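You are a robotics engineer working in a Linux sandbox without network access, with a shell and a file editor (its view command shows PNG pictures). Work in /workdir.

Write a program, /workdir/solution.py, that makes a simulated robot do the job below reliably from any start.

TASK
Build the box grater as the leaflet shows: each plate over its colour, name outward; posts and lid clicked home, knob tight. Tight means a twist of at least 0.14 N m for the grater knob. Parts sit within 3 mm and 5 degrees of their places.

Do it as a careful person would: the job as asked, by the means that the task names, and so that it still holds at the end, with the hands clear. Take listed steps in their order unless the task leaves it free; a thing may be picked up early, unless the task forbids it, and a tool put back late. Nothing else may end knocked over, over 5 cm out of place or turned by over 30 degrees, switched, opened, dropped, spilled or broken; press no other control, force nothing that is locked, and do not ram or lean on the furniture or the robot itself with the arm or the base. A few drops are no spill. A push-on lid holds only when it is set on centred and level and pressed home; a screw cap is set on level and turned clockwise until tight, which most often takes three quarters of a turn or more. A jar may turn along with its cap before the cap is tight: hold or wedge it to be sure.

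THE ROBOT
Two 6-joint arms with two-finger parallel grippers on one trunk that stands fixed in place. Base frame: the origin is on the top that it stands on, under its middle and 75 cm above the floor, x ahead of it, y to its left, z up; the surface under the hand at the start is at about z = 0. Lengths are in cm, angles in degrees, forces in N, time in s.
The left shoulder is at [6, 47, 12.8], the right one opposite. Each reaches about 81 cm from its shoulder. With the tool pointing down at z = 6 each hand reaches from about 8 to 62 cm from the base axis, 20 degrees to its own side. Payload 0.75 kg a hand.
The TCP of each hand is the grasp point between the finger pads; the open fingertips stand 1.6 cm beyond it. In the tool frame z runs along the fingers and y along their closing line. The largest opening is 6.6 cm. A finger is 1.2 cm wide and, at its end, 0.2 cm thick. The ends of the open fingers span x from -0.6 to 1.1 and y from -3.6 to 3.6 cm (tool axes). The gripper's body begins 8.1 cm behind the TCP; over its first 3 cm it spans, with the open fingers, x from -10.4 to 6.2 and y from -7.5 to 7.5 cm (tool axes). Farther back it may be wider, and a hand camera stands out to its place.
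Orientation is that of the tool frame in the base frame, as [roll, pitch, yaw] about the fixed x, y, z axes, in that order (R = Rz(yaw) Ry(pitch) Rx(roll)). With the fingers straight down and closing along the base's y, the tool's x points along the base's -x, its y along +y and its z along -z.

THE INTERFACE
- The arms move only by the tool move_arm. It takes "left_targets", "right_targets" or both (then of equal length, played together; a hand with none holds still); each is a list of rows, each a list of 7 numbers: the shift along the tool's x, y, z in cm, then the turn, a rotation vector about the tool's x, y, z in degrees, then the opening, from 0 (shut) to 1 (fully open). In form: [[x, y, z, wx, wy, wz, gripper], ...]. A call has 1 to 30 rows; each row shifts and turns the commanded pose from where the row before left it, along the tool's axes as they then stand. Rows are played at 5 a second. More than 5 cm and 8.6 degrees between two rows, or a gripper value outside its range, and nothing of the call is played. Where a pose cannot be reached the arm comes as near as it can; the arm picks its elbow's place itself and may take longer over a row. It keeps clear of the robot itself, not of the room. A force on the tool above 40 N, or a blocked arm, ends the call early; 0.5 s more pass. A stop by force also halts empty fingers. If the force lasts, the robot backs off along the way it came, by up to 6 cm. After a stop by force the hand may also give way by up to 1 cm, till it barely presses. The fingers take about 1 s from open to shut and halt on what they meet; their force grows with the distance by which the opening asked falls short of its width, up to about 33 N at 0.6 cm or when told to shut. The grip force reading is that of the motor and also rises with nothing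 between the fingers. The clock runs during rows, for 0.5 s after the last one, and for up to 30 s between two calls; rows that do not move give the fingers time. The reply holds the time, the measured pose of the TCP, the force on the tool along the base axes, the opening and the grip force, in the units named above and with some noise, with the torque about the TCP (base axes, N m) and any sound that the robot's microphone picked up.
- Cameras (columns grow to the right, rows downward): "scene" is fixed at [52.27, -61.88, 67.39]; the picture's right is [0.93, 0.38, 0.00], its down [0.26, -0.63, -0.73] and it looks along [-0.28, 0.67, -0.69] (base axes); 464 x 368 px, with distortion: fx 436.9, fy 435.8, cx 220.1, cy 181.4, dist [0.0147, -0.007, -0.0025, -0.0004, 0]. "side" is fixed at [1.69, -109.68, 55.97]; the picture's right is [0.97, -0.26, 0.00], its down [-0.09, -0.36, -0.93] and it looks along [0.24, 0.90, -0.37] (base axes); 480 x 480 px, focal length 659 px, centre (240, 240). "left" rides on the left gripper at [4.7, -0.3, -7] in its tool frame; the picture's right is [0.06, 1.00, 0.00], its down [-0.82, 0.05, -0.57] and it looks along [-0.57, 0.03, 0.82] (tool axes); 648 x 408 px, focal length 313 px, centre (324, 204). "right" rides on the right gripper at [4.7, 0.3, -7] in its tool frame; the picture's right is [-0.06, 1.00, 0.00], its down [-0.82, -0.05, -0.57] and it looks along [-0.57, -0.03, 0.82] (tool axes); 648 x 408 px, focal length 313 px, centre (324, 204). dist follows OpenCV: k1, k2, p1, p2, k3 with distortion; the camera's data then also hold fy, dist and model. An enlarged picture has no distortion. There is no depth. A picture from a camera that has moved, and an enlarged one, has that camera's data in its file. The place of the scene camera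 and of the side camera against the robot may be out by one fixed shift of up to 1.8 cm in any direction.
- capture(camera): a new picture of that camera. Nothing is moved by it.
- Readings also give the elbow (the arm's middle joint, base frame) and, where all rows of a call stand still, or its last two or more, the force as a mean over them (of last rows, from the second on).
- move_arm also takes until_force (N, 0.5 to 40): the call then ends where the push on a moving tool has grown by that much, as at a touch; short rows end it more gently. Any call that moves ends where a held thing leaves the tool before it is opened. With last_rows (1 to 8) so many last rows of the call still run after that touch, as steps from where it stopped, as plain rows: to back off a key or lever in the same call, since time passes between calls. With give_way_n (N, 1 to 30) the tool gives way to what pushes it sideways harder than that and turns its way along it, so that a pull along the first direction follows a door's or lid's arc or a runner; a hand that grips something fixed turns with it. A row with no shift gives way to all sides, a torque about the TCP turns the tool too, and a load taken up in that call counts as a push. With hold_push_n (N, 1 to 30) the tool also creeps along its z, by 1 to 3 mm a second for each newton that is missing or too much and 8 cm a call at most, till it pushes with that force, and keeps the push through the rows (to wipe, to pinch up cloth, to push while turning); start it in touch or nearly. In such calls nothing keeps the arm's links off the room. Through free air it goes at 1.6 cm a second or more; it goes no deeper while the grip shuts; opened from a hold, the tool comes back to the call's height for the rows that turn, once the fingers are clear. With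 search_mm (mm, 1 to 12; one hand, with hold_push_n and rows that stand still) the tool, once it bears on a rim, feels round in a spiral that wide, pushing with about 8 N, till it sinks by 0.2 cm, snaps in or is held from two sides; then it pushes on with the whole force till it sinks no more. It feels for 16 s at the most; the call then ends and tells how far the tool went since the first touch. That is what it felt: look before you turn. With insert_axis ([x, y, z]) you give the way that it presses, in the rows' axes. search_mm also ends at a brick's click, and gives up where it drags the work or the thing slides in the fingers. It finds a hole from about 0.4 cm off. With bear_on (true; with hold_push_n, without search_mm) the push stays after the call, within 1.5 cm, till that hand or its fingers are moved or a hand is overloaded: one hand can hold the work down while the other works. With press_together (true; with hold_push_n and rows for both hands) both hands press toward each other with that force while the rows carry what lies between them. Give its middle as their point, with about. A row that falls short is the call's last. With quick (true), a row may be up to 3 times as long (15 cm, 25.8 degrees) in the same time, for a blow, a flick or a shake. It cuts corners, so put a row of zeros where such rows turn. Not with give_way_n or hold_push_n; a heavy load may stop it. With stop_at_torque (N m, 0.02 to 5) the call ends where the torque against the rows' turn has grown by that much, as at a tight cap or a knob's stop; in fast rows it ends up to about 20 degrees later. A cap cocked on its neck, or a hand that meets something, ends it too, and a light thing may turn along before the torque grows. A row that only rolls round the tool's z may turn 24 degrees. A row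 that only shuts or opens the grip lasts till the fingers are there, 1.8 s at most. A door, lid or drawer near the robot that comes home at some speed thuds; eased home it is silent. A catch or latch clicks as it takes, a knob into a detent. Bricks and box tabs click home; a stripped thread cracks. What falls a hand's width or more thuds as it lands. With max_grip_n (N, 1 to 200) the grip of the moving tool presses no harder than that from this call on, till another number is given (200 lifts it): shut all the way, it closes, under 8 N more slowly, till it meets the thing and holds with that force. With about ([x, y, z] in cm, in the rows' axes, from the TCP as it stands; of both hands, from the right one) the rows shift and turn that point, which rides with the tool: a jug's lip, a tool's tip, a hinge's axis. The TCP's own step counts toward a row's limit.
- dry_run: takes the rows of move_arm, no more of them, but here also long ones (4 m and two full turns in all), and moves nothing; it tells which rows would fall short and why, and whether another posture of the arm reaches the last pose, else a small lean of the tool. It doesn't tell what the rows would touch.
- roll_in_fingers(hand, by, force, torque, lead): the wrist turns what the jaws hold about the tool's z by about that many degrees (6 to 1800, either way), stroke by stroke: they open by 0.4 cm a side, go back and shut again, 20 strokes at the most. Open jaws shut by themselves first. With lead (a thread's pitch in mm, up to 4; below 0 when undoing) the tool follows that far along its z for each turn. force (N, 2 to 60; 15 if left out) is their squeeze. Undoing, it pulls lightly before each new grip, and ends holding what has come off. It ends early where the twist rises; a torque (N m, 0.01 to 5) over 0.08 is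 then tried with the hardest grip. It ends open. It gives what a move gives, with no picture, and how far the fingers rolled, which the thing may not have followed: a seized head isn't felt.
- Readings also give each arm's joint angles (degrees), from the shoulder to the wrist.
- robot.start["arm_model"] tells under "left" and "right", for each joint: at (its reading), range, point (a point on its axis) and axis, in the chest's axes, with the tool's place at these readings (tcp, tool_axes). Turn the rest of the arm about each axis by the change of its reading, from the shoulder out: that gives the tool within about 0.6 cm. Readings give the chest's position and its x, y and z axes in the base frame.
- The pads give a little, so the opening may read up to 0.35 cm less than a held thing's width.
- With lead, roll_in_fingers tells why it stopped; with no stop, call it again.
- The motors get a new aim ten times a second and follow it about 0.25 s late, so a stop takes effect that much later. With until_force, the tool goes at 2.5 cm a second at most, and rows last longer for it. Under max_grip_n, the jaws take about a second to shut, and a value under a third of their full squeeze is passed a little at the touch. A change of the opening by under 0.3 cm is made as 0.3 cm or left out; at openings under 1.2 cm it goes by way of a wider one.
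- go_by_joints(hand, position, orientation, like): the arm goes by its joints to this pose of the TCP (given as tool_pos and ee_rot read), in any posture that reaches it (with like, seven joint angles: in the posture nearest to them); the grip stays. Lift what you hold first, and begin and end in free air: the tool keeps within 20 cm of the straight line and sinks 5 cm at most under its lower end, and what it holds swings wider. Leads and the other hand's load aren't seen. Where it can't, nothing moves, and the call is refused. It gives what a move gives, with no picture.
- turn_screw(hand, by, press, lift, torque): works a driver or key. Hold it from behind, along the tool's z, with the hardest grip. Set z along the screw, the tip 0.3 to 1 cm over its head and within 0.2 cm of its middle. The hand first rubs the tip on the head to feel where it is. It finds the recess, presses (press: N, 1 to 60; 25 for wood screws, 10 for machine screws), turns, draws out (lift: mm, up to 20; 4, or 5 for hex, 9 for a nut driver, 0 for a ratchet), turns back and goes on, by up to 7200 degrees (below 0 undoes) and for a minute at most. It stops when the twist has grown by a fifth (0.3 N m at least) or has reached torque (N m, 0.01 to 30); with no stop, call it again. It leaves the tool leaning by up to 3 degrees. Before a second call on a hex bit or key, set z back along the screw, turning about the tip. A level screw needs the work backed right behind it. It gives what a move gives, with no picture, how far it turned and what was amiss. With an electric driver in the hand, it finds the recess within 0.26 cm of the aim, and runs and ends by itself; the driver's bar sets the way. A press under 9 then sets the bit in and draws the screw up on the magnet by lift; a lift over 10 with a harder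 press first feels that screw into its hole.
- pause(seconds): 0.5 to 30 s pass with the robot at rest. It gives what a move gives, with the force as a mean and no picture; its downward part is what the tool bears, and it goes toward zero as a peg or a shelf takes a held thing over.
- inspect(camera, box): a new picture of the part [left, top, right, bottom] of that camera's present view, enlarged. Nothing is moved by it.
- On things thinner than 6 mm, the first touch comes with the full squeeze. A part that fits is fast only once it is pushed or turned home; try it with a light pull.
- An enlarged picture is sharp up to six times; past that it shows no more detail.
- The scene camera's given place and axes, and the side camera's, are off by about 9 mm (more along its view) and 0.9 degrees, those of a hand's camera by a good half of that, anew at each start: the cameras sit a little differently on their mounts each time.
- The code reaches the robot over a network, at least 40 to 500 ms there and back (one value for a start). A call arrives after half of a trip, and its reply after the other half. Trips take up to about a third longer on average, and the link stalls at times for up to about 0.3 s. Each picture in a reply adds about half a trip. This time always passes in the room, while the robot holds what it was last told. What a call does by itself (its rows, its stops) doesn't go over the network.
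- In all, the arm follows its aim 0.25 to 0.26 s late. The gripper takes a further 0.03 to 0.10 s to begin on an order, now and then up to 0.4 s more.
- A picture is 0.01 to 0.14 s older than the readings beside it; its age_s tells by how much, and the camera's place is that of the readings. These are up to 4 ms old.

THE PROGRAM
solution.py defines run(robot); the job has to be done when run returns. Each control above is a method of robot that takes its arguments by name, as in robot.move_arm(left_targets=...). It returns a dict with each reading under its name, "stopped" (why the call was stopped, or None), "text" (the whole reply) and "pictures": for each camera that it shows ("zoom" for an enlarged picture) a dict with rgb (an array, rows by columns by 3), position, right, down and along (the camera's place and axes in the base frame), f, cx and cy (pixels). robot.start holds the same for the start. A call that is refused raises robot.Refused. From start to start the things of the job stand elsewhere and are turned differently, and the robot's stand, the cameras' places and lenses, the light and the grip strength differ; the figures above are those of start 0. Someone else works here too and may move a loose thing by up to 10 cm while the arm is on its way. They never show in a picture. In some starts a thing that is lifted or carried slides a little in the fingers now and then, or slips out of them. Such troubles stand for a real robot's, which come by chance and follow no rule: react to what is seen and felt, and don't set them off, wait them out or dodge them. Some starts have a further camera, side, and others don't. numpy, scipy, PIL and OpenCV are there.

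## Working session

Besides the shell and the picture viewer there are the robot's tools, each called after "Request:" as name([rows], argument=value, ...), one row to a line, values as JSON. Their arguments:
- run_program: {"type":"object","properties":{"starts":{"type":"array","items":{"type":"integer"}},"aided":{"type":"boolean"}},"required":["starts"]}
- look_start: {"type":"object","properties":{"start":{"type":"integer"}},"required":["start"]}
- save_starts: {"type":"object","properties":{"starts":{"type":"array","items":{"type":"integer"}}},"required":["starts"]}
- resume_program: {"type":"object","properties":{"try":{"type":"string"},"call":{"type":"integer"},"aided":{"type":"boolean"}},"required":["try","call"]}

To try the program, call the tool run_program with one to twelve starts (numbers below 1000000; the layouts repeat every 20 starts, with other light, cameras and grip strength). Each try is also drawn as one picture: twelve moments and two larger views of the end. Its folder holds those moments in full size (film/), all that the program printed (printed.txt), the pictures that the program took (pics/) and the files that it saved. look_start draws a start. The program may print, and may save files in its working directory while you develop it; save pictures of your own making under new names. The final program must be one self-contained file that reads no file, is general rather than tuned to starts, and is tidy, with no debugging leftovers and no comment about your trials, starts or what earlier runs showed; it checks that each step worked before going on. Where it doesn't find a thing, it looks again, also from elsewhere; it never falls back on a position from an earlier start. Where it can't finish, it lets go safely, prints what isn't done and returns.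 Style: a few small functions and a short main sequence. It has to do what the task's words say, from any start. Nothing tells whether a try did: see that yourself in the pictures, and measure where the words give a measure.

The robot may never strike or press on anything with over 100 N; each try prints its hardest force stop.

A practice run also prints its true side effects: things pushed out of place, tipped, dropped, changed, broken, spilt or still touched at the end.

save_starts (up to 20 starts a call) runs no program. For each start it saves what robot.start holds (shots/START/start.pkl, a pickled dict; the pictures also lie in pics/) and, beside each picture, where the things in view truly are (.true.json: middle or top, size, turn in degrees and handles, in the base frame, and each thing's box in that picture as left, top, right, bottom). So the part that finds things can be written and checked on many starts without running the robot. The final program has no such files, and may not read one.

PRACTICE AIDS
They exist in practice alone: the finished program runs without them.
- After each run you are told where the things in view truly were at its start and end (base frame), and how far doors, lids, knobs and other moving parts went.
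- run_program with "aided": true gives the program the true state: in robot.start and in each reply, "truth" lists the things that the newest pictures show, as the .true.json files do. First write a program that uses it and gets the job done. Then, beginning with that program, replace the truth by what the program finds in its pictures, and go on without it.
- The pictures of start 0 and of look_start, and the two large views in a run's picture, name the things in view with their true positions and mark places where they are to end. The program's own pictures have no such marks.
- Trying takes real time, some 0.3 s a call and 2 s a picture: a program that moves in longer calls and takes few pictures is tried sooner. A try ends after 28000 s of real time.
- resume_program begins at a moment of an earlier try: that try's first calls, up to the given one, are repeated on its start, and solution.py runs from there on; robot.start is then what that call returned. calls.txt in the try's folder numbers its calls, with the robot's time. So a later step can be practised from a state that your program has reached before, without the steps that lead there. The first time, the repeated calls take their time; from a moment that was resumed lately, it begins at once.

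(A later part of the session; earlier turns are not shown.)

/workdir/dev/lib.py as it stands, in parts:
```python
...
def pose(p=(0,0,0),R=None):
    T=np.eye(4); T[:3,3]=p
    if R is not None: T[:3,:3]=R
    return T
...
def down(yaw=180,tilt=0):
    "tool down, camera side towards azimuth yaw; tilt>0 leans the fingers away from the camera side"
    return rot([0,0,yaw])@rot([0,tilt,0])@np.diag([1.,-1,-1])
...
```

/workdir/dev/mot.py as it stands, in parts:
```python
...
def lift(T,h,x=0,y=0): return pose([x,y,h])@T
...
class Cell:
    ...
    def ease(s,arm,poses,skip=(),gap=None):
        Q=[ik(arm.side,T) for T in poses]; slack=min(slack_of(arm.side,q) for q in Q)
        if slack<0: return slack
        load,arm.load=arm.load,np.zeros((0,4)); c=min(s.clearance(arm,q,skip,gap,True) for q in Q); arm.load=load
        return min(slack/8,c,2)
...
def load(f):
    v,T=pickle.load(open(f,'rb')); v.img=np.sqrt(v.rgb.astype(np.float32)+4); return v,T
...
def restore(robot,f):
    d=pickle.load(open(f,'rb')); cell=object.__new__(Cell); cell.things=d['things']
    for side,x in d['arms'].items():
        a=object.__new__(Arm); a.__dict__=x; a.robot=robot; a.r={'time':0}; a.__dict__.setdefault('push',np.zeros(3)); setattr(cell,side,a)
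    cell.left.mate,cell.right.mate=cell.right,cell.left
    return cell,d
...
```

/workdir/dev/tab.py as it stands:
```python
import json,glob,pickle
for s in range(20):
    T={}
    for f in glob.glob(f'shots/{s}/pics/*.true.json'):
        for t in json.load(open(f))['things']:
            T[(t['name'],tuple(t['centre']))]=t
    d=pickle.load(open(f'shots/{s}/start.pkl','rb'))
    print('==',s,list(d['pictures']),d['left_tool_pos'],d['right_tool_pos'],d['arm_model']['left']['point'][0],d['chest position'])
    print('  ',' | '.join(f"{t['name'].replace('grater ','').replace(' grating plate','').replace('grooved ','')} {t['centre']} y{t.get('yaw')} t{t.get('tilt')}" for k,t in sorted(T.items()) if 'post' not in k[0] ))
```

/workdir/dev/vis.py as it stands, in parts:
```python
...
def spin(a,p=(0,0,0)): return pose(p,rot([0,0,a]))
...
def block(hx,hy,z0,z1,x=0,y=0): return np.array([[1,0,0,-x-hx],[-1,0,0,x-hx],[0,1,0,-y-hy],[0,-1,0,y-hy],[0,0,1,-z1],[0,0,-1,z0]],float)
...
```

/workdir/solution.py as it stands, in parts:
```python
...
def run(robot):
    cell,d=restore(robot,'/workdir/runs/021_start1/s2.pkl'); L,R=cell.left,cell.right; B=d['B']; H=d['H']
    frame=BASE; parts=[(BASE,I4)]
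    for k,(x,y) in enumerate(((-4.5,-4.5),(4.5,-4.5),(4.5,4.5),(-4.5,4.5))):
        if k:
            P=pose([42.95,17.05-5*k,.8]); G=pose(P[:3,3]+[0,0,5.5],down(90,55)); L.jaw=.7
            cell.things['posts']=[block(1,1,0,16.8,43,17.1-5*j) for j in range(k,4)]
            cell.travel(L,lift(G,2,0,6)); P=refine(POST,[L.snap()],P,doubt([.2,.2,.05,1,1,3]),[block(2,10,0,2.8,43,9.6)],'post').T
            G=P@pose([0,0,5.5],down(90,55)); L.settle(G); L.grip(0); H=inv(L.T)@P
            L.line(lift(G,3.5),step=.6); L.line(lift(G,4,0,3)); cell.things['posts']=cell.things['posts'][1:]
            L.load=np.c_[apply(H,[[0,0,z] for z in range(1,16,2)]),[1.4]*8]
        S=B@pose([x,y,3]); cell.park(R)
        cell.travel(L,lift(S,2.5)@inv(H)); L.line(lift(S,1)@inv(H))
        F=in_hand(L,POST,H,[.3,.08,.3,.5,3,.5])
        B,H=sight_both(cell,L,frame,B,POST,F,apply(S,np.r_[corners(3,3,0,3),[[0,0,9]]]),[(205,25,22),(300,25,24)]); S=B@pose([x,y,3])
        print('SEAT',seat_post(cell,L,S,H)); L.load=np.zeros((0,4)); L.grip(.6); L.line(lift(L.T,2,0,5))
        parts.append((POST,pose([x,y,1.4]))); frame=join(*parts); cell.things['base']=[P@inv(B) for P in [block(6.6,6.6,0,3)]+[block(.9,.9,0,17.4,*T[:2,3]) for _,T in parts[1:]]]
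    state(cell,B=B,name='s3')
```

```bash
cd /workdir; ls runs | tail -8; ls runs/026_start1 | head -40; python3 dev/tab.py; cat dev/mont.py; ls shots/1/pics
```

```text
019_start1
020_start1
021_start1
022_start1
023_start1
024_start1
025_start1
026_start1
calls.txt
dbg001_hand.jpg
dbg001_hand.pkl
dbg002_frame.jpg
dbg002_frame.pkl
dbg003_frame.jpg
dbg003_frame.pkl
dbg004_held.jpg
dbg004_held.pkl
dbg005_held.jpg
dbg005_held.pkl
dbg006_post.jpg
dbg006_post.pkl
dbg007_hand.jpg
dbg007_hand.pkl
dbg008_frame.jpg
dbg008_frame.pkl
dbg009_frame.jpg
dbg009_frame.pkl
dbg010_held.jpg
dbg010_held.pkl
dbg011_held.jpg
dbg011_held.pkl
dbg012_post.jpg
dbg012_post.pkl
film
film.png
pics
printed.txt
solution.py
== 0 ['scene', 'right', 'left', 'side'] [34.97, 4.21, 22.0] [30.35, -18.16, 26.93] [6.0, 47.0, -4.8] [-0.0, -0.0, 12.77]
   coarse [37.2, -29.6, 7.3] y-90.0 t3 | fine [43.2, -29.6, 7.3] y-90.0 t3 | base [31.0, -12.0, 1.5] y-90.0 t0 | frame board [35.2, 8.6, 1.4] y-89.0 t0 | knob [35.6, 26.7, 1.9] y64.0 t0 | leaflet [61.0, -13.1, 13.3] y-91.0 t0 | lid [31.6, 9.8, 3.0] y-3.0 t0 | plate board [34.5, -33.6, 1.4] y-90.0 t0 | medium [25.2, -29.6, 7.3] y-90.0 t3 | zest [31.2, -29.6, 7.3] y-90.0 t3
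== 1 ['scene', 'right', 'left', 'side'] [34.1, 8.8, 22.05] [36.55, -20.05, 22.18] [6.0, 47.0, -4.8] [0.01, -0.0, 12.82]
   checked towel [64.1, 35.4, 1.9] yNone tNone | coarse [38.5, -30.5, 7.3] y-92.0 t3 | fine [44.5, -30.8, 7.3] y-92.0 t3 | base [31.0, -12.0, 1.5] y-90.0 t0 | frame board [34.5, 9.6, 1.4] y-90.0 t0 | knob [43.7, 29.5, 1.9] y-2.0 t0 | leaflet [61.6, -14.1, 13.3] y-89.0 t0 | lid [31.3, 15.0, 3.0] y-171.0 t0 | plate board [35.6, -34.4, 1.4] y-92.0 t0 | medium [26.5, -30.0, 7.3] y-92.0 t3 | zest [32.5, -30.3, 7.3] y-92.0 t3
== 2 ['scene', 'right', 'left', 'side'] [33.24, 11.85, 22.1] [31.86, -15.1, 22.18] [6.0, 47.0, -4.8] [0.0, -0.01, 12.8]
   checked towel [59.1, 40.4, 1.9] yNone tNone | coarse [32.6, -26.5, 7.3] y-87.0 t3 | fine [38.5, -26.2, 7.3] y-87.0 t3 | base [26.0, -7.0, 1.5] y-90.0 t0 | frame board [29.5, 14.6, 1.4] y-90.0 t0 | knob [11.6, 32.8, 1.9] y-150.0 t180 | leaflet [56.5, -4.1, 13.3] y-89.0 t0 | lid [24.5, 10.6, 3.0] y-90.0 t0 | plate board [30.1, -30.6, 1.4] y-87.0 t0 | medium [20.6, -27.2, 7.3] y-87.0 t3 | zest [26.6, -26.8, 7.3] y-87.0 t3
== 3 ['scene', 'right', 'left', 'side'] [33.47, 11.12, 22.02] [31.09, -16.62, 22.22] [6.0, 47.0, -4.8] [0.01, -0.01, 12.81]
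   coarse [39.7, -25.8, 7.3] y-90.0 t3 | fine [45.7, -25.9, 7.3] y-90.0 t3 | base [31.0, -7.0, 1.5] y-90.0 t0 | frame board [34.5, 14.6, 1.4] y-90.0 t0 | knob [42.9, 33.5, 1.9] y43.0 t0 | leaflet [61.6, -9.2, 13.3] y-89.0 t0 | lid [29.5, 10.6, 3.0] y-90.0 t0 | plate board [36.9, -29.8, 1.4] y-90.0 t0 | medium [27.7, -25.8, 7.3] y-90.0 t3 | zest [33.7, -25.8, 7.3] y-90.0 t3
== 4 ['scene', 'right', 'left', 'side'] [33.98, 9.37, 22.04] [37.94, -22.89, 22.17] [6.0, 47.0, -4.8] [0.01, 0.01, 12.8]
   coarse [37.9, -26.2, 7.3] y-93.0 t3 | fine [43.9, -26.4, 7.3] y-93.0 t3 | base [31.8, -5.8, 1.5] y-88.0 t0 | frame board [34.3, 14.7, 1.4] y-89.0 t0 | knob [40.4, 34.8, 1.9] y104.0 t180 | leaflet [61.7, -10.6, 13.3] y-92.0 t0 | lid [29.3, 10.6, 3.0] y-89.0 t0 | plate board [35.0, -30.0, 1.4] y-93.0 t0 | medium [25.9, -25.6, 7.3] y-93.0 t3 | zest [31.9, -25.9, 7.3] y-93.0 t3
== 5 ['scene', 'right', 'left', 'side'] [32.84, 12.96, 22.11] [31.4, -15.91, 22.14] [6.0, 47.0, -4.8] [-0.01, 0.0, 12.8]
   coarse [37.2, -24.6, 7.3] y-90.0 t3 | fine [43.2, -24.6, 7.3] y-90.0 t3 | base [31.0, -7.0, 1.5] y-90.0 t0 | frame board [33.5, 13.9, 1.4] y-88.0 t0 | knob [43.6, 34.0, 1.9] y34.0 t0 | leaflet [61.5, -1.4, 13.3] y-90.0 t0 | lid [28.3, 19.4, 3.0] y126.0 t0 | plate board [34.5, -28.6, 1.4] y-90.0 t0 | medium [25.2, -24.6, 7.3] y-90.0 t3 | zest [31.2, -24.6, 7.3] y-90.0 t3
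== 6 ['scene', 'right', 'left', 'side'] [32.05, 14.98, 26.0] [36.61, -19.87, 22.1] [6.0, 47.0, -4.8] [0.01, -0.0, 12.81]
   coarse [37.2, -24.6, 7.3] y-90.0 t3 | fine [43.2, -24.6, 7.3] y-90.0 t3 | base [33.4, -6.2, 1.5] y-89.0 t0 | frame board [35.1, 14.9, 1.4] y-90.0 t0 | knob [37.6, 26.3, 2.7] y-7.0 t0 | leaflet [63.1, -3.8, 13.3] y-90.0 t0 | lid [30.1, 10.9, 3.0] y-90.0 t0 | plate board [34.5, -28.6, 1.4] y-90.0 t0 | medium [25.2, -24.6, 7.3] y-90.0 t3 | zest [31.2, -24.6, 7.3] y-90.0 t3
== 7 ['scene', 'right', 'left', 'side'] [32.94, 12.81, 25.65] [36.06, -21.08, 22.22] [6.0, 47.0, -4.8] [-0.01, 0.01, 12.79]
   coarse [37.3, -25.6, 7.3] y-89.0 t3 | fine [43.3, -25.4, 7.3] y-89.0 t3 | base [31.0, -7.0, 1.5] y-90.0 t0 | frame board [34.5, 14.6, 1.4] y-90.0 t0 | knob [26.5, 30.7, 1.9] y-87.0 t0 | leaflet [62.2, -16.9, 13.3] y-87.0 t0 | lid [29.5, 10.6, 3.0] y-90.0 t0 | plate board [34.7, -29.6, 1.4] y-89.0 t0 | medium [25.3, -25.8, 7.3] y-89.0 t3 | zest [31.3, -25.7, 7.3] y-89.0 t3
== 8 ['scene', 'right', 'left', 'side'] [34.02, 9.32, 22.08] [32.51, -26.24, 27.04] [6.0, 47.0, -4.8] [-0.0, 0.0, 12.81]
   checked towel [64.1, 35.4, 1.9] yNone tNone | coarse [39.1, -31.0, 7.3] y-90.0 t3 | fine [45.1, -31.0, 7.3] y-90.0 t3 | base [31.0, -12.0, 1.5] y-90.0 t0 | frame board [33.3, 8.8, 1.4] y-91.0 t0 | knob [44.4, 28.2, 1.9] y-26.0 t0 | leaflet [62.0, -12.9, 13.3] y-89.0 t0 | lid [25.8, 22.0, 2.8] y-119.0 t4 | plate board [36.4, -35.0, 1.4] y-90.0 t0 | medium [27.1, -30.9, 7.3] y-90.0 t3 | zest [33.1, -31.0, 7.3] y-90.0 t3
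== 9 ['scene', 'right', 'left', 'side'] [28.51, 4.35, 26.51] [34.0, -24.3, 25.38] [6.0, 47.0, -4.8] [0.01, 0.01, 12.8]
   coarse [32.2, -29.6, 7.3] y-90.0 t3 | fine [38.2, -29.6, 7.3] y-90.0 t3 | base [26.0, -12.0, 1.5] y-90.0 t0 | frame board [27.6, 9.5, 1.4] y-94.0 t0 | knob [27.8, 15.5, 2.7] y-9.0 t0 | leaflet [56.6, -22.3, 13.3] y-93.0 t0 | lid [16.4, 17.5, 2.8] y-108.0 t6 | plate board [29.5, -33.6, 1.4] y-90.0 t0 | medium [20.2, -29.6, 7.3] y-90.0 t3 | zest [26.2, -29.6, 7.3] y-90.0 t3
== 10 ['scene', 'right', 'left', 'side'] [34.91, 4.86, 21.99] [31.01, -28.18, 32.94] [6.0, 47.0, -4.8] [0.01, -0.0, 12.8]
   checked towel [59.1, 35.4, 1.9] yNone tNone | coarse [32.5, -30.5, 7.3] y-87.0 t3 | fine [38.5, -30.2, 7.3] y-87.0 t3 | base [26.0, -12.0, 1.5] y-90.0 t0 | frame board [28.6, 9.5, 1.4] y-87.0 t0 | knob [28.6, 16.9, 2.7] y44.0 t0 | leaflet [56.2, -10.6, 13.3] y-92.0 t0 | lid [16.8, 21.2, 2.7] y-33.0 t4 | plate board [30.0, -34.6, 1.4] y-87.0 t0 | medium [20.5, -31.1, 7.3] y-87.0 t3 | zest [26.5, -30.8, 7.3] y-87.0 t3
== 11 ['scene', 'right', 'left', 'side'] [34.77, 5.91, 24.08] [29.25, -19.92, 27.68] [6.0, 47.0, -4.8] [0.02, 0.0, 12.78]
   coarse [38.7, -30.4, 7.3] y-93.0 t3 | fine [44.7, -30.7, 7.3] y-93.0 t3 | base [31.0, -12.0, 1.5] y-90.0 t0 | frame board [36.1, 8.8, 1.4] y-89.0 t0 | knob [37.5, 15.7, 2.7] y137.0 t0 | leaflet [61.8, -14.1, 13.3] y-93.0 t0 | lid [23.8, 12.8, 3.0] y66.0 t0 | plate board [35.8, -34.2, 1.4] y-93.0 t0 | medium [26.7, -29.8, 7.3] y-93.0 t3 | zest [32.7, -30.1, 7.3] y-93.0 t3
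== 12 ['scene', 'right', 'left', 'side'] [31.95, 14.97, 22.1] [32.72, -12.95, 22.1] [6.0, 47.0, -4.8] [0.01, -0.01, 12.79]
   coarse [37.6, -25.6, 7.3] y-89.0 t3 | fine [43.6, -25.5, 7.3] y-89.0 t3 | base [33.3, -6.3, 1.5] y-89.0 t0 | frame board [34.5, 14.6, 1.4] y-90.0 t0 | knob [31.1, 25.8, 2.7] y-151.0 t0 | leaflet [60.3, -1.5, 13.3] y-92.0 t0 | lid [32.6, 11.7, 3.0] y170.0 t0 | plate board [35.0, -29.6, 1.4] y-89.0 t0 | medium [25.6, -25.8, 7.3] y-89.0 t3 | zest [31.6, -25.7, 7.3] y-89.0 t3
== 13 ['scene', 'right', 'left', 'side'] [30.38, 18.1, 24.68] [27.2, -9.58, 27.98] [6.0, 47.0, -4.8] [-0.01, -0.03, 12.8]
   coarse [33.6, -20.8, 7.3] y-91.0 t3 | fine [39.6, -20.9, 7.3] y-91.0 t3 | base [26.2, -0.8, 1.5] y-91.0 t0 | frame board [29.5, 19.6, 1.4] y-90.0 t0 | knob [30.6, 38.8, 1.9] y17.0 t0 | leaflet [55.8, 3.0, 13.3] y-90.0 t0 | lid [24.5, 15.6, 3.0] y-90.0 t0 | plate board [30.8, -24.7, 1.4] y-91.0 t0 | medium [21.6, -20.6, 7.3] y-91.0 t3 | zest [27.6, -20.7, 7.3] y-91.0 t3
== 14 ['scene', 'right', 'left', 'side'] [28.65, 2.32, 21.99] [30.35, -18.09, 24.88] [6.0, 47.0, -4.8] [-0.01, -0.01, 12.81]
   coarse [33.5, -30.9, 7.3] y-90.0 t3 | fine [39.5, -30.9, 7.3] y-90.0 t3 | base [26.7, -11.5, 1.5] y-86.0 t0 | frame board [30.8, 9.7, 1.4] y-87.0 t0 | knob [30.1, 29.7, 1.9] y-163.0 t180 | leaflet [57.0, -11.5, 13.3] y-91.0 t0 | lid [21.4, 6.7, 3.0] y-170.0 t0 | plate board [30.8, -34.9, 1.4] y-90.0 t0 | medium [21.5, -30.9, 7.3] y-90.0 t3 | zest [27.5, -30.9, 7.3] y-90.0 t3
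== 15 ['scene', 'right', 'left', 'side'] [31.98, 14.99, 24.44] [32.6, -13.18, 22.13] [6.0, 47.0, -4.8] [0.01, 0.01, 12.81]
   coarse [38.3, -26.5, 7.3] y-88.0 t3 | fine [44.3, -26.2, 7.3] y-88.0 t3 | base [31.0, -7.0, 1.5] y-90.0 t0 | frame board [34.5, 14.6, 1.4] y-90.0 t0 | knob [28.1, 33.3, 1.9] y111.0 t0 | leaflet [62.0, -4.6, 13.3] y-87.0 t0 | lid [29.5, 10.6, 3.0] y-90.0 t0 | plate board [35.7, -30.6, 1.4] y-88.0 t0 | medium [26.3, -26.9, 7.3] y-88.0 t3 | zest [32.3, -26.7, 7.3] y-88.0 t3
== 16 ['scene', 'right', 'left', 'side'] [34.78, 5.74, 22.04] [28.74, -20.69, 30.01] [6.0, 47.0, -4.8] [0.01, 0.01, 12.81]
   checked towel [59.1, 35.4, 1.9] yNone tNone | coarse [33.1, -31.2, 7.3] y-88.0 t3 | fine [39.1, -30.9, 7.3] y-88.0 t3 | base [26.0, -12.0, 1.5] y-90.0 t0 | frame board [28.6, 9.1, 1.4] y-92.0 t0 | knob [18.9, 27.5, 1.9] y-25.0 t0 | leaflet [55.1, -18.0, 13.3] y-90.0 t0 | lid [23.4, 5.3, 3.0] y-92.0 t0 | plate board [30.5, -35.3, 1.4] y-88.0 t0 | medium [21.1, -31.7, 7.3] y-88.0 t3 | zest [27.1, -31.4, 7.3] y-88.0 t3
== 17 ['scene', 'right', 'left', 'side'] [36.93, 19.42, 22.09] [32.95, -12.5, 25.4] [6.0, 47.0, -4.8] [-0.01, -0.02, 12.79]
   checked towel [59.1, 45.4, 1.9] yNone tNone | coarse [34.3, -21.0, 7.3] y-92.0 t3 | fine [40.3, -21.3, 7.3] y-92.0 t3 | base [26.0, -2.0, 1.5] y-90.0 t0 | frame board [29.5, 19.6, 1.4] y-90.0 t0 | knob [19.3, 36.0, 1.9] y111.0 t0 | leaflet [56.9, -1.8, 13.3] y-90.0 t0 | lid [25.7, 19.0, 3.0] y-14.0 t0 | plate board [31.4, -24.9, 1.4] y-92.0 t0 | medium [22.3, -20.6, 7.3] y-92.0 t3 | zest [28.3, -20.8, 7.3] y-92.0 t3
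== 18 ['scene', 'right', 'left', 'side'] [34.18, 8.56, 22.04] [30.74, -17.33, 26.57] [6.0, 47.0, -4.8] [-0.0, -0.0, 12.79]
   checked towel [64.1, 35.4, 1.9] yNone tNone | coarse [37.5, -30.1, 7.3] y-88.0 t3 | fine [43.5, -29.9, 7.3] y-88.0 t3 | base [31.0, -12.0, 1.5] y-90.0 t0 | frame board [34.5, 9.6, 1.4] y-90.0 t0 | knob [39.8, 24.7, 1.9] y96.0 t0 | leaflet [61.5, -20.5, 13.3] y-91.0 t0 | lid [20.3, 7.1, 2.8] y-80.0 t6 | plate board [34.9, -34.2, 1.4] y-88.0 t0 | medium [25.5, -30.6, 7.3] y-88.0 t3 | zest [31.5, -30.3, 7.3] y-88.0 t3
== 19 ['scene', 'right', 'left', 'side'] [29.75, 19.28, 25.34] [33.38, -10.98, 22.04] [6.0, 47.0, -4.8] [-0.01, -0.01, 12.81]
   coarse [38.7, -20.4, 7.3] y-92.0 t3 | fine [44.7, -20.6, 7.3] y-92.0 t3 | base [31.0, -2.0, 1.5] y-90.0 t0 | frame board [34.5, 19.6, 1.4] y-90.0 t0 | knob [41.9, 39.2, 1.9] y23.0 t0 | leaflet [61.7, 5.0, 13.3] y-92.0 t0 | lid [29.6, 20.7, 3.0] y113.0 t0 | plate board [35.8, -24.3, 1.4] y-92.0 t0 | medium [26.7, -19.9, 7.3] y-92.0 t3 | zest [32.7, -20.1, 7.3] y-92.0 t3
import sys,cv2,numpy as np
def mont(files,cols,out,scale=1):
    ims=[cv2.imread(f) if isinstance(f,str) else f for f in files]
    ims=[cv2.resize(i,None,fx=scale,fy=scale,interpolation=cv2.INTER_CUBIC if scale>1 else cv2.INTER_AREA) for i in ims]
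    h=max(i.shape[0] for i in ims);w=max(i.shape[1] for i in ims)
    rows=(len(ims)+cols-1)//cols
    M=np.zeros((rows*h,cols*w,3),np.uint8)
    for k,i in enumerate(ims):
        M[k//cols*h:k//cols*h+i.shape[0],k%cols*w:k%cols*w+i.shape[1]]=i
    cv2.imwrite(out,M)
if __name__=='__main__':
    mont(sys.argv[4:],int(sys.argv[2]),sys.argv[1],float(sys.argv[3]))
000_left.json
000_left.png
000_left.true.json
000_right.json
000_right.png
000_right.true.json
000_scene.json
000_scene.png
000_scene.true.json
000_side.json
000_side.png
000_side.true.json
```

View /workdir/start0/pics/000_scene.png

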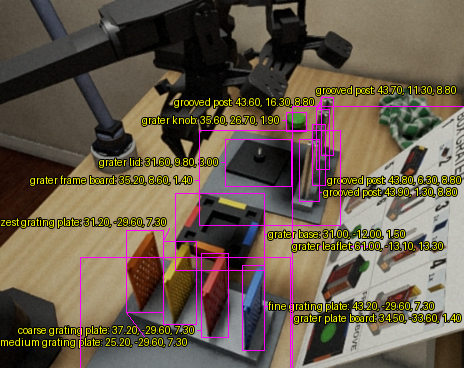

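```bash
cd /workdir; sed -i 's/((-4.5,-4.5),(4.5,-4.5),(4.5,4.5),(-4.5,4.5))/((-4.5,-4.5),(4.5,-4.5),(-4.5,4.5),(4.5,4.5))/' solution.py; grep -n "enumerate" solution.py
```

```text
6:    for k,(x,y) in enumerate(((-4.5,-4.5),(4.5,-4.5),(-4.5,4.5),(4.5,4.5))):
```

Request:
resume_program(try="021_start1", call=59)

```text
start 1: the program ran to its end; ended at 331 s after 87 calls; force stops 0; side effects: none; picture: runs/027_start1/film.png
truly, at the start (base frame, cm): grater base middle [31.0, -12.0, 1.5], turned -90.0 degrees; coarse grating plate middle [38.5, -30.5, 7.3], turned -92.0 degrees; medium grating plate middle [26.5, -30.0, 7.3], turned -92.0 degrees; fine grating plate middle [44.5, -30.8, 7.3], turned -92.0 degrees; zest grating plate middle [32.5, -30.3, 7.3], turned -92.0 degrees; grooved post middle [43.0, 17.1, 8.8], turned -90.0 degrees; grooved post middle [43.0, 12.1, 8.8], turned -90.0 degrees; grooved post middle [43.0, 7.1, 8.8], turned -90.0 degrees; grooved post middle [43.0, 2.1, 8.8], turned -90.0 degrees; grater lid middle [31.3, 15.0, 3.0], turned -171.0 degrees; grater knob middle [43.7, 29.5, 1.9], turned -2.0 degrees; grater frame board middle [34.5, 9.6, 1.4], turned -90.0 degrees; grater plate board middle [35.6, -34.4, 1.4], turned -92.0 degrees; grater leaflet middle [61.6, -14.1, 13.3], turned -89.0 degrees; checked towel middle [64.1, 35.4, 1.9], its own corners [[60.2, 45.6, 0.1], [54.9, 36.1, 0.1], [71.9, 30.1, 1.0], [72.2, 33.5, 0.1]], 22% lying open
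truly, at the end (base frame, cm): grater base middle [31.0, -11.7, 1.5], turned -90.0 degrees; coarse grating plate middle [38.5, -30.5, 7.3], turned -92.0 degrees; medium grating plate middle [26.5, -30.0, 7.3], turned -92.0 degrees; fine grating plate middle [44.5, -30.8, 7.3], turned -92.0 degrees; zest grating plate middle [32.5, -30.3, 7.3], turned -92.0 degrees; grooved post middle [26.5, -16.2, 9.4], turned -90.0 degrees; grooved post middle [35.5, -16.2, 9.4], turned -90.0 degrees; grooved post middle [26.5, -7.2, 9.4], turned -89.0 degrees; grooved post middle [35.5, -7.2, 9.4], turned -89.0 degrees; grater lid middle [31.3, 15.0, 3.0], turned -171.0 degrees; grater knob middle [43.7, 29.5, 1.9], turned -2.0 degrees; grater frame board middle [34.5, 9.6, 1.4], turned -90.0 degrees; grater leaflet middle [61.6, -14.1, 13.3], turned -89.0 degrees; grater plate board middle [35.6, -34.4, 1.4], turned -92.0 degrees
 -0.05]
    fit hand [ 0.11 -0.04 -0.    0.19 -0.18 -0.05] sd [0.03 0.28 0.3  2.3  0.29 0.5 ] 1.0 16
    look right (-10, 0, 6) 3.5
    look right (10, 0, 0) 2.0
    fit frame [ 0.03  0.1  -0.   -0.02  0.14 -0.68] sd [0.04 0.02 0.04 0.09 0.09 0.14] 1.0 67
    fit frame [-0.07 -0.08 -0.03  0.01  0.08 -0.19] sd [0.02 0.02 0.03 0.16 0.14 0.1 ] 0.96 81
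    fit held [ 0.09  0.03  0.12 -1.08  0.2   0.6 ] sd [0.02 0.02 0.03 0.17 0.2  0.47] 0.96 49
  way [-1  1  0]
    settle [0.22 0.13] [0.1  0.08 0.01]
  in [-0.    0.21 -1.34  0.39  0.18  0.17]
  push [-0.   -0.   -1.41 -0.2  -0.02 -0.01] [-6.3 10.8 10.1]
  push [ 0.03 -0.1  -1.43 -0.21 -0.19 -0.36] [-4.1  7.  20.4]
   ! ['heard: snap']
  push [ 0.    0.05 -1.64  0.01  0.14  0.15] [ 3.  -1.9 23.6]
SEAT True
    fit post [-0.03 -0.1  -0.    0.28 -0.04 -2.36] sd [0.02 0.14 0.04 0.61 0.09 0.56] 1.0 63
    settle [0.14 0.14 0.05] [ 0.04  0.01 -0.03]
    fit hand [ 0.08  0.09 -0.    0.27 -0.16 -0.04] sd [0.03 0.27 0.3  2.29 0.29 0.5 ] 1.0 16
    look right (10, -10, 6) 4.3
    look right (0, 0, 6) 2.8
    fit frame [-0.08  0.18  0.    0.21 -0.08  0.51] sd [0.03 0.02 0.04 0.12 0.18 0.12] 1.0 70
    fit frame [-0.06 -0.09  0.05  0.2   0.05  0.08] sd [0.02 0.02 0.02 0.06 0.07 0.12] 0.99 87
    fit held [ 0.09 -0.03  0.06 -0.47  0.13  0.8 ] sd [0.01 0.02 0.04 0.18 0.15 0.49] 1.0 52
  way [ 1 -1  0]
    settle [0.13] [-0.06  0.09 -0.07]
  in [ 0.02 -0.18 -1.29 -0.04 -0.33  0.22]
  push [ 0.03 -0.19 -1.43 -0.39 -0.01  0.1 ] [ 0.1 -1.6 12. ]
  push [-0.   -0.11 -1.47 -0.11 -0.2  -0.05] [ 1.6 -6.4 15.3]
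   ! ['heard: snap']
  push [-0.02 -0.1  -1.64 -0.35  0.32  0.6 ] [ 0.6 -4.9 24. ]
SEAT True
    fit post [-0.08 -0.06  0.    0.61  0.1  -2.9 ] sd [0.02 0.14 0.04 0.61 0.09 0.56] 1.0 63
    settle [0.08] [0.05 0.04 0.04]
    fit hand [ 0.03 -0.04  0.   -1.21 -0.   -0.02] sd [0.03 0.27 0.3  2.29 0.29 0.5 ] 1.0 16
    look right (0, 0, 6) 4.2
    look right (10, 10, 3) 2.2
    fit frame [ 0.03 -0.03 -0.    0.01  0.14  0.15] sd [0.02 0.02 0.02 0.08 0.06 0.12] 1.0 107
    fit frame [-0.14 -0.02 -0.08  0.21 -0.04 -0.14] sd [0.04 0.04 0.05 0.15 0.16 0.06] 0.98 92
    fit held [0.13 0.01 0.17 0.02 0.34 0.89] sd [0.02 0.02 0.03 0.19 0.21 0.47] 1.0 48
  way [ 1 -1  0]
    settle [0.33 0.21 0.2  0.12] [ 0.09  0.07 -0.04]
  in [ 0.05 -0.16 -1.15 -0.22 -0.06  0.05]
  push [ 0.06 -0.14 -1.44 -0.58  0.03  0.17] [-1.2 -0.1 12.2]
   ! ['heard: snap']
  push [ 0.08 -0.07 -1.53 -0.19 -0.    0.17] [-1.7  2.7 22.2]
SEAT True
STATE s3 time 330.9
```

```bash
cd /workdir; ls runs/005_start4/pics/ runs/009_start1; tail -3 runs/027_start1/calls.txt | cut -c1-200; cat shots/1/pics/000_scene.true.json | python3 -c "
import json,sys
for t in json.load(sys.stdin): print(t)" | cut -c1-400
```

```text
runs/005_start4/pics/:
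000_left.json
000_left.png
000_right.json
000_right.png
000_scene.json
000_scene.png
000_side.json
000_side.png
004_left.json
004_left.png
005_zoom.json
005_zoom.png
009_left.json
009_left.png
010_zoom.json
010_zoom.png
011_zoom.json
011_zoom.png
016_left.json
016_left.png
017_zoom.json
017_zoom.png
018_zoom.json
018_zoom.png
023_left.json
023_left.png
024_zoom.json
024_zoom.png
025_zoom.json
025_zoom.png
030_left.json
030_left.png
031_zoom.json
031_zoom.png
036_left.json
036_left.png
037_zoom.json
037_zoom.png
043_right.json
043_right.png
044_zoom.json
044_zoom.png
045_zoom.json
045_zoom.png
050_right.json
050_right.png
051_zoom.json
051_zoom.png
052_zoom.json
052_zoom.png
057_right.json
057_right.png
058_zoom.json
058_zoom.png
062_right.json
062_right.png
063_zoom.json
063_zoom.png
064_zoom.json
064_zoom.png
068_right.json
068_right.png
069_zoom.json
069_zoom.png
070_zoom.json
070_zoom.png
075_right.json
075_right.png
076_zoom.json
076_zoom.png
077_zoom.json
077_zoom.png
082_right.json
082_right.png
083_zoom.json
083_zoom.png

runs/009_start1:
calls.txt
dbg001_first.jpg
dbg001_first.pkl
dbg002_cal.jpg
dbg002_cal.pkl
dbg003_cal.jpg
dbg003_cal.pkl
dbg004_cal.jpg
dbg004_cal.pkl
dbg005_cal.jpg
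dbg005_cal.pkl
dbg006_cal.jpg
dbg006_cal.pkl
dbg007_cal.jpg
dbg007_cal.pkl
dbg008_cal.jpg
dbg008_cal.pkl
dbg009_cal.jpg
dbg009_cal.pkl
dbg010_cal.jpg
dbg010_cal.pkl
dbg011_cal.jpg
dbg011_cal.pkl
dbg012_cal.jpg
dbg012_cal.pkl
dbg013_posts.jpg
dbg013_posts.pkl
dbg014_posts.jpg
dbg014_posts.pkl
dbg015_plates.jpg
dbg015_plates.pkl
dbg016_plates.jpg
dbg016_plates.pkl
film
film.png
pics
printed.txt
s1.pkl
solution.py
144 327.1 s move_arm
145 328.7 s move_arm
146 330.9 s move_arm
time_s
things
```

```bash
cd /workdir; python3 -c "
import json
for t in json.load(open('shots/1/pics/000_scene.true.json'))['things']: print(t)" | cut -c1-420; cd runs/005_start4/pics; python3 ../../../dev/mont.py /workdir/dev/m1.png 3 0.7 044_zoom.png 051_zoom.png 052_zoom.png 058_zoom.png 063_zoom.png 064_zoom.png 069_zoom.png 076_zoom.png 083_zoom.png; head -5 /workdir/runs/027_start1/calls.txt
```

```text
{'name': 'grater base', 'centre': [31.0, -12.0, 1.5], 'size': [13.2, 13.2, 3.0], 'yaw': -90.0, 'tilt': 0, 'foot_top_z': [0.0, 3.0], 'box': [223, 183, 297, 256]}
{'name': 'coarse grating plate', 'centre': [38.5, -30.5, 7.3], 'size': [7.9, 1.2, 13.0], 'yaw': -92.0, 'tilt': 3, 'foot_top_z': [0.8, 13.9], 'box': [259, 273, 281, 329]}
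{'name': 'medium grating plate', 'centre': [26.5, -30.0, 7.3], 'size': [7.9, 1.2, 13.0], 'yaw': -92.0, 'tilt': 3, 'foot_top_z': [0.8, 13.9], 'box': [196, 245, 220, 302]}
{'name': 'fine grating plate', 'centre': [44.5, -30.8, 7.3], 'size': [7.9, 1.2, 13.0], 'yaw': -92.0, 'tilt': 3, 'foot_top_z': [0.8, 13.9], 'box': [289, 287, 315, 344]}
{'name': 'zest grating plate', 'centre': [32.5, -30.3, 7.3], 'size': [7.9, 1.2, 13.0], 'yaw': -92.0, 'tilt': 3, 'foot_top_z': [0.8, 13.9], 'box': [228, 258, 249, 316]}
{'name': 'grooved post', 'centre': [43.0, 17.1, 8.8], 'size': [1.8, 1.8, 16.0], 'yaw': -90.0, 'tilt': 0, 'foot_top_z': [0.8, 16.8], 'box': [346, 86, 374, 132]}
{'name': 'grooved post', 'centre': [43.0, 12.1, 8.8], 'size': [1.8, 1.8, 16.0], 'yaw': -90.0, 'tilt': 0, 'foot_top_z': [0.8, 16.8], 'box': [341, 103, 369, 148]}
{'name': 'grooved post', 'centre': [43.0, 7.1, 8.8], 'size': [1.8, 1.8, 16.0], 'yaw': -90.0, 'tilt': 0, 'foot_top_z': [0.8, 16.8], 'box': [336, 121, 363, 164]}
{'name': 'grooved post', 'centre': [43.0, 2.1, 8.8], 'size': [1.8, 1.8, 16.0], 'yaw': -90.0, 'tilt': 0, 'foot_top_z': [0.8, 16.8], 'box': [335, 140, 357, 180]}
{'name': 'grater lid', 'centre': [31.3, 15.0, 3.0], 'size': [11.6, 11.6, 4.3], 'yaw': -171.0, 'tilt': 0, 'foot_top_z': [0.8, 5.1], 'box': [275, 101, 327, 131]}
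{'name': 'grater knob', 'centre': [43.7, 29.5, 1.9], 'size': [4.8, 4.8, 3.8], 'yaw': -2.0, 'tilt': 0, 'foot_top_z': [0.0, 3.9], 'box': [355, 85, 376, 103]}
{'name': 'grater frame board', 'centre': [34.5, 9.6, 1.4], 'size': [24.0, 26.0, 2.8], 'yaw': -90.0, 'tilt': 0, 'foot_top_z': [0.0, 2.8], 'box': [260, 96, 371, 208]}
{'name': 'grater plate board', 'centre': [35.6, -34.4, 1.4], 'size': [24.0, 26.0, 2.8], 'yaw': -92.0, 'tilt': 0, 'foot_top_z': [0.0, 2.8], 'box': [156, 245, 328, 378]}
{'name': 'grater leaflet', 'centre': [61.6, -14.1, 13.3], 'size': [42.0, 19.3, 26.5], 'yaw': -89.0, 'tilt': 0, 'foot_top_z': [0.0, 26.5], 'box': [327, 150, 465, 378]}
{'name': 'checked towel', 'centre': [64.1, 35.4, 1.9], 'corners': [[53.7, 45.1, 0.3], [71.8, 21.1, 1.9], [74.9, 24.4, 1.2], [60.7, 48.3, 0.1]], 'top_z': 6.0, 'own_corners': [[60.2, 45.6, 0.1], [54.9, 36.1, 0.1], [71.9, 30.1, 1.0], [72.2, 33.5, 0.1]], 'lies_open': 0.22, 'box': [411, 57, 466, 153]}
1 0.9 s go_by_joints
2 4.3 s move_arm
3 5.3 s go_by_joints
4 8.1 s move_arm
5 8.4 s capture
```

View /workdir/dev/m1.png

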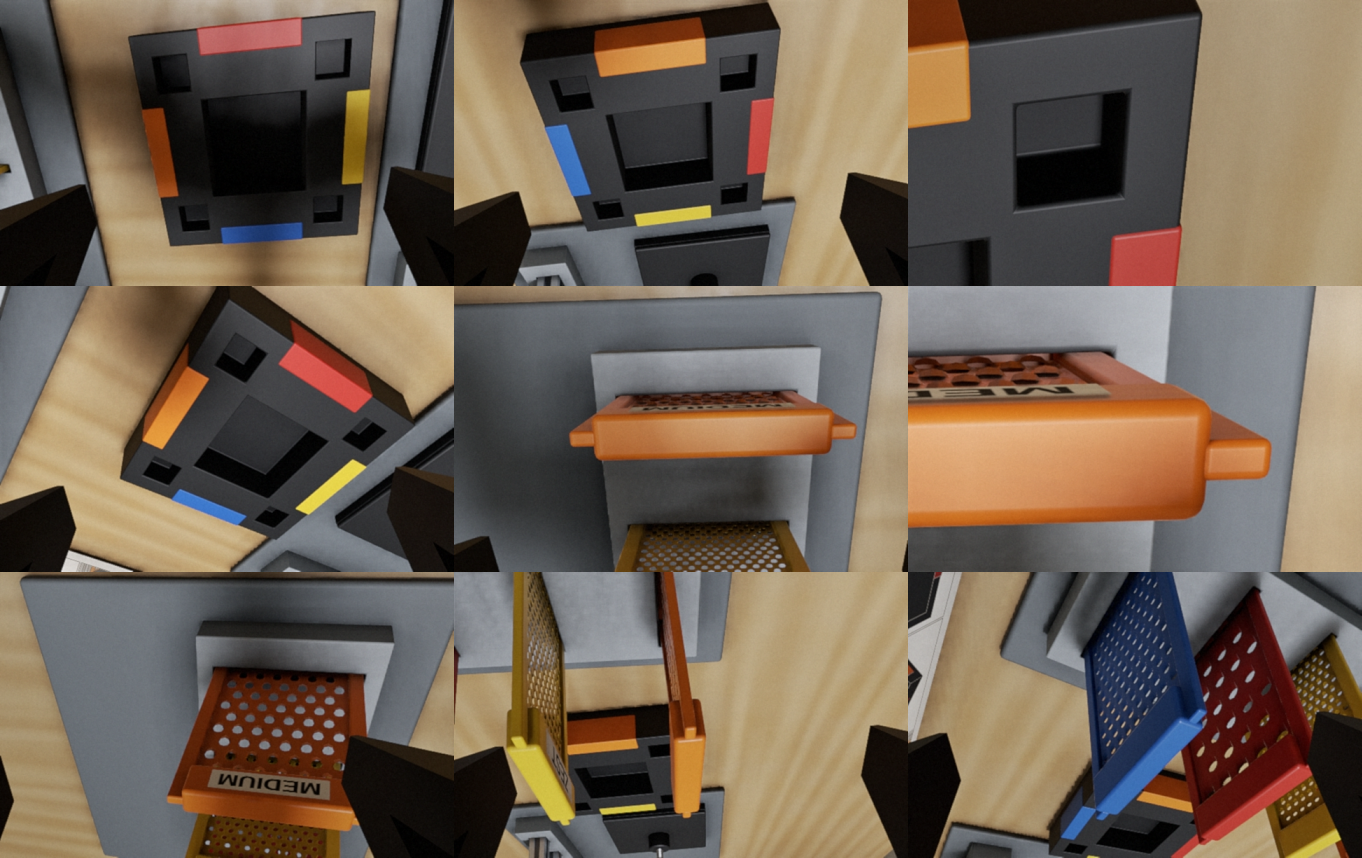

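```bash
cd /workdir; cat > dev/t9.py <<'E'
from job import *
import json,sys
cell,d=restore(None,'/workdir/runs/027_start1/s3.pkl'); L,R=cell.left,cell.right; L.zero=R.zero=np.zeros(6)
def layout(n):
    th={}
    for c in ('scene','side','left','right'):
        try:
            for t in json.load(open(f'/workdir/shots/{n}/pics/000_{c}.true.json'))['things']: th[t['name']+(str(t['centre']) if 'post' in t['name'] else '')]=t
        except FileNotFoundError: pass
    return th
NAME=dict(blue='fine',yellow='zest',red='coarse',orange='medium')
if __name__=='__main__':
  for n in (1,2,9,13,17,19,6):
    th=layout(n); t=th['grater base']; B=spin(t['yaw']+90,[*t['centre'][:2],0])
    PL={c:spin(th[NAME[c]+' grating plate']['yaw']-90,[*th[NAME[c]+' grating plate']['centre'][:2],.8]) for c in NAME}
    cell.things['base']=[P@inv(B) for P in [block(6.6,6.6,0,3)]+[block(.9,.9,0,17.4,x,y) for x in (-4.5,4.5) for y in (-4.5,4.5)]]
    cell.things['leaflet']=[np.r_[block(30,60,0,27,70,0),[[-.81,0,.59,.81*(B[0,3]+17.5)]]]]; cell.things.pop('posts',0); cell.things.pop('stuff',0)
    for c in NAME: cell.things[c]=[block(.6,3.95,0,13)@inv(PL[c])]
    print('==',n,B[:2,3])
    for c in ('blue','orange','yellow','red'):
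        k=SIDES.index(c); S=B@spin(90*k)@pose([4.5,0,3]); out=[]
        for arm in (R,L):
          for yaw in (90,270):
            e=[]
            for tilt in range(-50,61,10):
                G=pose([0,0,12.2],down(yaw,tilt))
                e.append(min(cell.ease(arm,[PL[c]@G,lift(PL[c],3)@G],(c,),3),cell.ease(arm,[S@G,lift(S,7)@G,lift(S,15.5)@G],(c,),3)))
            if max(e)>-.5: out.append((arm.side[0],yaw,[(t,round(float(x),1)) for t,x in zip(range(-50,61,10),e) if x>-.5]))
        print(c,out); cell.things[c]=[block(.6,3.95,0,13)@inv(S)]
E
cd dev; python3 t9.py
```

```text
== 1 [ 31. -12.]
blue []
orange []
yellow []
red []
== 2 [26. -7.]
blue []
orange [('r', 90, [(-20, 0.3), (-10, 0.5), (0, 0.5), (10, 0.5), (20, 0.3)]), ('r', 270, [(-20, 0.3), (-10, 0.5), (0, 0.5), (10, 0.5), (20, 0.5), (30, 0.1)])]
yellow []
red []
== 9 [ 26. -12.]
blue []
orange [('r', 90, [(-20, -0.1), (-10, 0.6), (0, 0.7), (10, 0.5)]), ('r', 270, [(-10, 0.5), (0, 0.7), (10, 0.6), (20, 0.5), (30, 0.0)])]
yellow []
red []
== 13 [26.2 -0.8]
blue [('r', 90, [(-40, -0.0), (-30, 0.0), (-20, 0.6)]), ('r', 270, [(20, 0.6), (30, 0.0), (40, -0.0), (50, -0.2)])]
orange [('r', 90, [(-20, -0.0), (-10, 0.9), (0, 0.7)]), ('r', 270, [(0, 0.7), (10, 0.9), (20, 0.6)])]
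yellow []
red [('r', 90, [(10, 1.2), (20, 0.6), (30, 0.0), (40, -0.0)]), ('r', 270, [(-30, 0.0), (-20, 0.6), (-10, 1.2)])]
== 17 [26. -2.]
blue [('r', 90, [(-40, -0.0), (-30, 0.1), (-20, 0.6)]), ('r', 270, [(20, 0.6), (30, 0.1), (40, 0.0), (50, -0.2)])]
orange [('r', 90, [(-20, -0.1), (-10, 0.9), (0, 0.9), (10, 0.1)]), ('r', 270, [(-10, 0.1), (0, 0.9), (10, 0.9), (20, 0.6)])]
yellow []
red [('r', 90, [(10, 1.2), (20, 0.6), (30, 0.1), (40, -0.0)]), ('r', 270, [(-30, 0.1), (-20, 0.6), (-10, 1.2)])]
== 19 [31. -2.]
blue [('r', 90, [(-40, 0.0), (-30, 0.1)]), ('r', 270, [(30, 0.1), (40, 0.0)])]
orange [('r', 90, [(-20, -0.1), (-10, 0.9)]), ('r', 270, [(10, 0.9), (20, 0.6), (30, 0.0), (40, -0.0)])]
yellow []
red [('r', 90, [(10, 1.2), (20, 0.6), (30, 0.1), (40, -0.0)]), ('r', 270, [(-30, 0.0), (-20, 0.6), (-10, 1.2)])]
== 6 [33.4 -6.2]
blue [('r', 90, [(-20, -0.4)]), ('r', 270, [(20, -0.4)])]
orange [('r', 90, [(-30, -0.5), (-20, -0.4), (-10, -0.2), (0, -0.4)]), ('r', 270, [(0, -0.4), (10, -0.2), (20, -0.4), (30, -0.5)])]
yellow []
red [('r', 90, [(0, -0.4)]), ('r', 270, [(0, -0.4)])]
```

```bash
cd /workdir/dev; cat > t10.py <<'E'
from t9 import *
print(cell.things.keys())
n=1; th=layout(n); t=th['grater base']; B=spin(t['yaw']+90,[*t['centre'][:2],0])
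PL={c:spin(th[NAME[c]+' grating plate']['yaw']-90,[*th[NAME[c]+' grating plate']['centre'][:2],.8]) for c in NAME}
for c in ('blue','orange','yellow','red'):
    k=SIDES.index(c); S=B@spin(90*k)@pose([4.5,0,3])
    for yaw in (90,270):
        for tilt in (-30,0,30):
            G=pose([0,0,12.2],down(yaw,tilt))
            print(c,yaw,tilt,[ (lambda q:None if q is None else q.round().astype(int).tolist())(ik('right',T@G)) for T in (PL[c],S,lift(S,15.5))])
E
python3 t10.py
```

```text
dict_keys(['table', 'trunk', 'walls', 'leaflet', 'plates', 'base', 'posts', 'lid', 'knob'])
blue 90 -30 [[34, 24, 80, -24, 94, -52], [40, 8, 100, 28, 55, 118], [40, 6, 72, 23, 82, 131]]
blue 90 0 [[23, 13, 91, 0, 75, -65], [50, 20, 77, 0, 83, 140], [50, 28, 34, 0, 118, 140]]
blue 90 30 [[9, 9, 102, 33, 66, -92], [57, 40, 49, -18, 116, 143], None]
blue 270 -30 [[9, 9, 102, 33, 66, 88], [57, 40, 49, -18, 116, -37], None]
blue 270 0 [[23, 13, 91, 0, 75, 115], [50, 20, 77, 0, 83, -40], [50, 28, 34, 0, 118, -40]]
blue 270 30 [[34, 24, 80, -24, 94, 128], [40, 8, 100, 28, 55, -62], [40, 6, 72, 23, 82, -49]]
orange 90 -30 [[52, 2, 113, -17, 91, -32], [64, 0, 110, -31, 60, -103], [64, -3, 83, -27, 86, -117]]
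orange 90 0 [[40, -14, 124, 0, 70, -48], [51, 8, 94, 0, 78, -129], [51, 10, 62, 0, 108, -129]]
orange 90 30 [[19, -22, 137, 33, 58, -85], [41, 22, 79, 20, 102, -139], [41, 26, 43, 26, 132, -125]]
orange 270 -30 [[19, -22, 137, 33, 58, 95], [41, 22, 79, 20, 102, 41], [41, 26, 43, 26, 132, 55]]
orange 270 0 [[40, -14, 124, 0, 70, 132], [51, 8, 94, 0, 78, 51], [51, 10, 62, 0, 108, 51]]
orange 270 30 [[52, 2, 113, -17, 91, 148], [64, 0, 110, -31, 60, 77], [64, -3, 83, -27, 86, 63]]
yellow 90 -30 [[45, 8, 104, -20, 91, -39], [48, 37, 54, 23, 108, 52], None]
yellow 90 0 [[32, -5, 115, 0, 70, -56], [58, 22, 74, 0, 84, 58], [58, 33, 25, 0, 122, 58]]
yellow 90 30 [[14, -11, 127, 34, 60, -90], [69, 15, 91, -31, 67, 80], [69, 14, 61, -28, 93, 65]]
yellow 270 -30 [[14, -11, 127, 34, 60, 90], [69, 15, 91, -31, 67, -100], [69, 14, 61, -28, 93, -115]]
yellow 270 0 [[32, -5, 115, 0, 70, 124], [58, 22, 74, 0, 84, -122], [58, 33, 25, 0, 122, -122]]
yellow 270 30 [[45, 8, 104, -20, 91, 141], [48, 37, 54, 23, 108, -128], None]
red 90 -30 [[39, 16, 93, -22, 92, -46], [66, 29, 68, -13, 110, -26], None]
red 90 0 [[27, 4, 104, 0, 72, -61], [60, 10, 91, 0, 78, -30], [60, 12, 59, 0, 109, -30]]
red 90 30 [[11, -1, 116, 33, 62, -92], [51, -3, 114, 25, 48, -53], [51, -6, 87, 19, 76, -40]]
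red 270 -30 [[11, -1, 116, 33, 62, 88], [51, -3, 114, 25, 48, 127], [51, -6, 87, 19, 76, 140]]
red 270 0 [[27, 4, 104, 0, 72, 119], [60, 10, 91, 0, 78, 150], [60, 12, 59, 0, 109, 150]]
red 270 30 [[39, 16, 93, -22, 92, 134], [66, 29, 68, -13, 110, 154], None]
```

```bash
cd /workdir/dev; sed -i "s/cell.things.pop('stuff',0)/[cell.things.pop(k,0) for k in ('plates','lid','knob')]/; s/if x>-.5\]/if x>.15]/; s/if max(e)>-.5/if max(e)>.15/" t9.py; python3 t9.py
```

```text
== 1 [ 31. -12.]
blue [('r', 90, [(-20, 0.6), (-10, 0.9), (0, 0.9)]), ('r', 270, [(0, 0.9), (10, 0.9), (20, 0.6)])]
orange [('r', 90, [(-10, 0.9), (0, 0.9), (10, 0.9), (20, 0.2)]), ('r', 270, [(-20, 0.2), (-10, 0.9), (0, 0.9), (10, 0.9), (20, 0.6)])]
yellow [('r', 90, [(0, 0.3), (10, 0.9), (20, 0.6)]), ('r', 270, [(-20, 0.6), (-10, 0.9), (0, 0.3)])]
red [('r', 90, [(-10, 0.6), (0, 1.8), (10, 1.2), (20, 0.6)]), ('r', 270, [(-20, 0.6), (-10, 1.2), (0, 1.8), (10, 0.6)])]
== 2 [26. -7.]
blue [('r', 90, [(-20, 0.6), (-10, 0.8)]), ('r', 270, [(10, 0.8), (20, 0.6)])]
orange [('r', 90, [(-20, 0.3), (-10, 0.9), (0, 0.9), (10, 0.9), (20, 0.3)]), ('r', 270, [(-20, 0.3), (-10, 0.9), (0, 0.9), (10, 0.9), (20, 0.6)])]
yellow [('r', 90, [(20, 0.5)]), ('r', 270, [(-20, 0.5)])]
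red [('r', 90, [(0, 1.7), (10, 1.2), (20, 0.6)]), ('r', 270, [(-20, 0.6), (-10, 1.2), (0, 1.7)])]
== 9 [ 26. -12.]
blue [('r', 90, [(-20, 0.6), (-10, 0.9), (0, 0.9)]), ('r', 270, [(0, 0.9), (10, 0.9), (20, 0.6)])]
orange [('r', 90, [(-10, 0.9), (0, 0.9), (10, 0.5)]), ('r', 270, [(-10, 0.5), (0, 0.9), (10, 0.9), (20, 0.6)])]
yellow [('r', 90, [(-10, 0.5), (0, 0.9), (10, 0.9), (20, 0.6)]), ('r', 270, [(-20, 0.6), (-10, 0.9), (0, 0.9), (10, 0.5)])]
red [('r', 90, [(-10, 0.9), (0, 1.8), (10, 1.2), (20, 0.6)]), ('r', 270, [(-20, 0.6), (-10, 1.2), (0, 1.8), (10, 0.9)])]
== 13 [26.2 -0.8]
blue [('r', 90, [(-20, 0.6)]), ('r', 270, [(20, 0.6)])]
orange [('r', 90, [(-10, 0.9), (0, 0.7)]), ('r', 270, [(0, 0.7), (10, 0.9), (20, 0.6)])]
yellow []
red [('r', 90, [(10, 1.2), (20, 0.6)]), ('r', 270, [(-20, 0.6), (-10, 1.2)])]
== 17 [26. -2.]
blue [('r', 90, [(-20, 0.6)]), ('r', 270, [(20, 0.6)])]
orange [('r', 90, [(-10, 0.9), (0, 0.9)]), ('r', 270, [(0, 0.9), (10, 0.9), (20, 0.6)])]
yellow []
red [('r', 90, [(10, 1.2), (20, 0.6)]), ('r', 270, [(-20, 0.6), (-10, 1.2)])]
== 19 [31. -2.]
blue []
orange [('r', 90, [(-10, 0.9)]), ('r', 270, [(10, 0.9), (20, 0.6)])]
yellow []
red [('r', 90, [(10, 1.2), (20, 0.6)]), ('r', 270, [(-20, 0.6), (-10, 1.2)])]
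== 6 [33.4 -6.2]
blue [('r', 90, [(-20, 0.6)]), ('r', 270, [(20, 0.6)])]
orange [('r', 90, [(-10, 0.9), (0, 0.9)]), ('r', 270, [(0, 0.9), (10, 0.9), (20, 0.6)])]
yellow []
red [('r', 90, [(0, 0.4), (10, 1.2), (20, 0.6)]), ('r', 270, [(-20, 0.6), (-10, 1.2), (0, 0.4)])]
```

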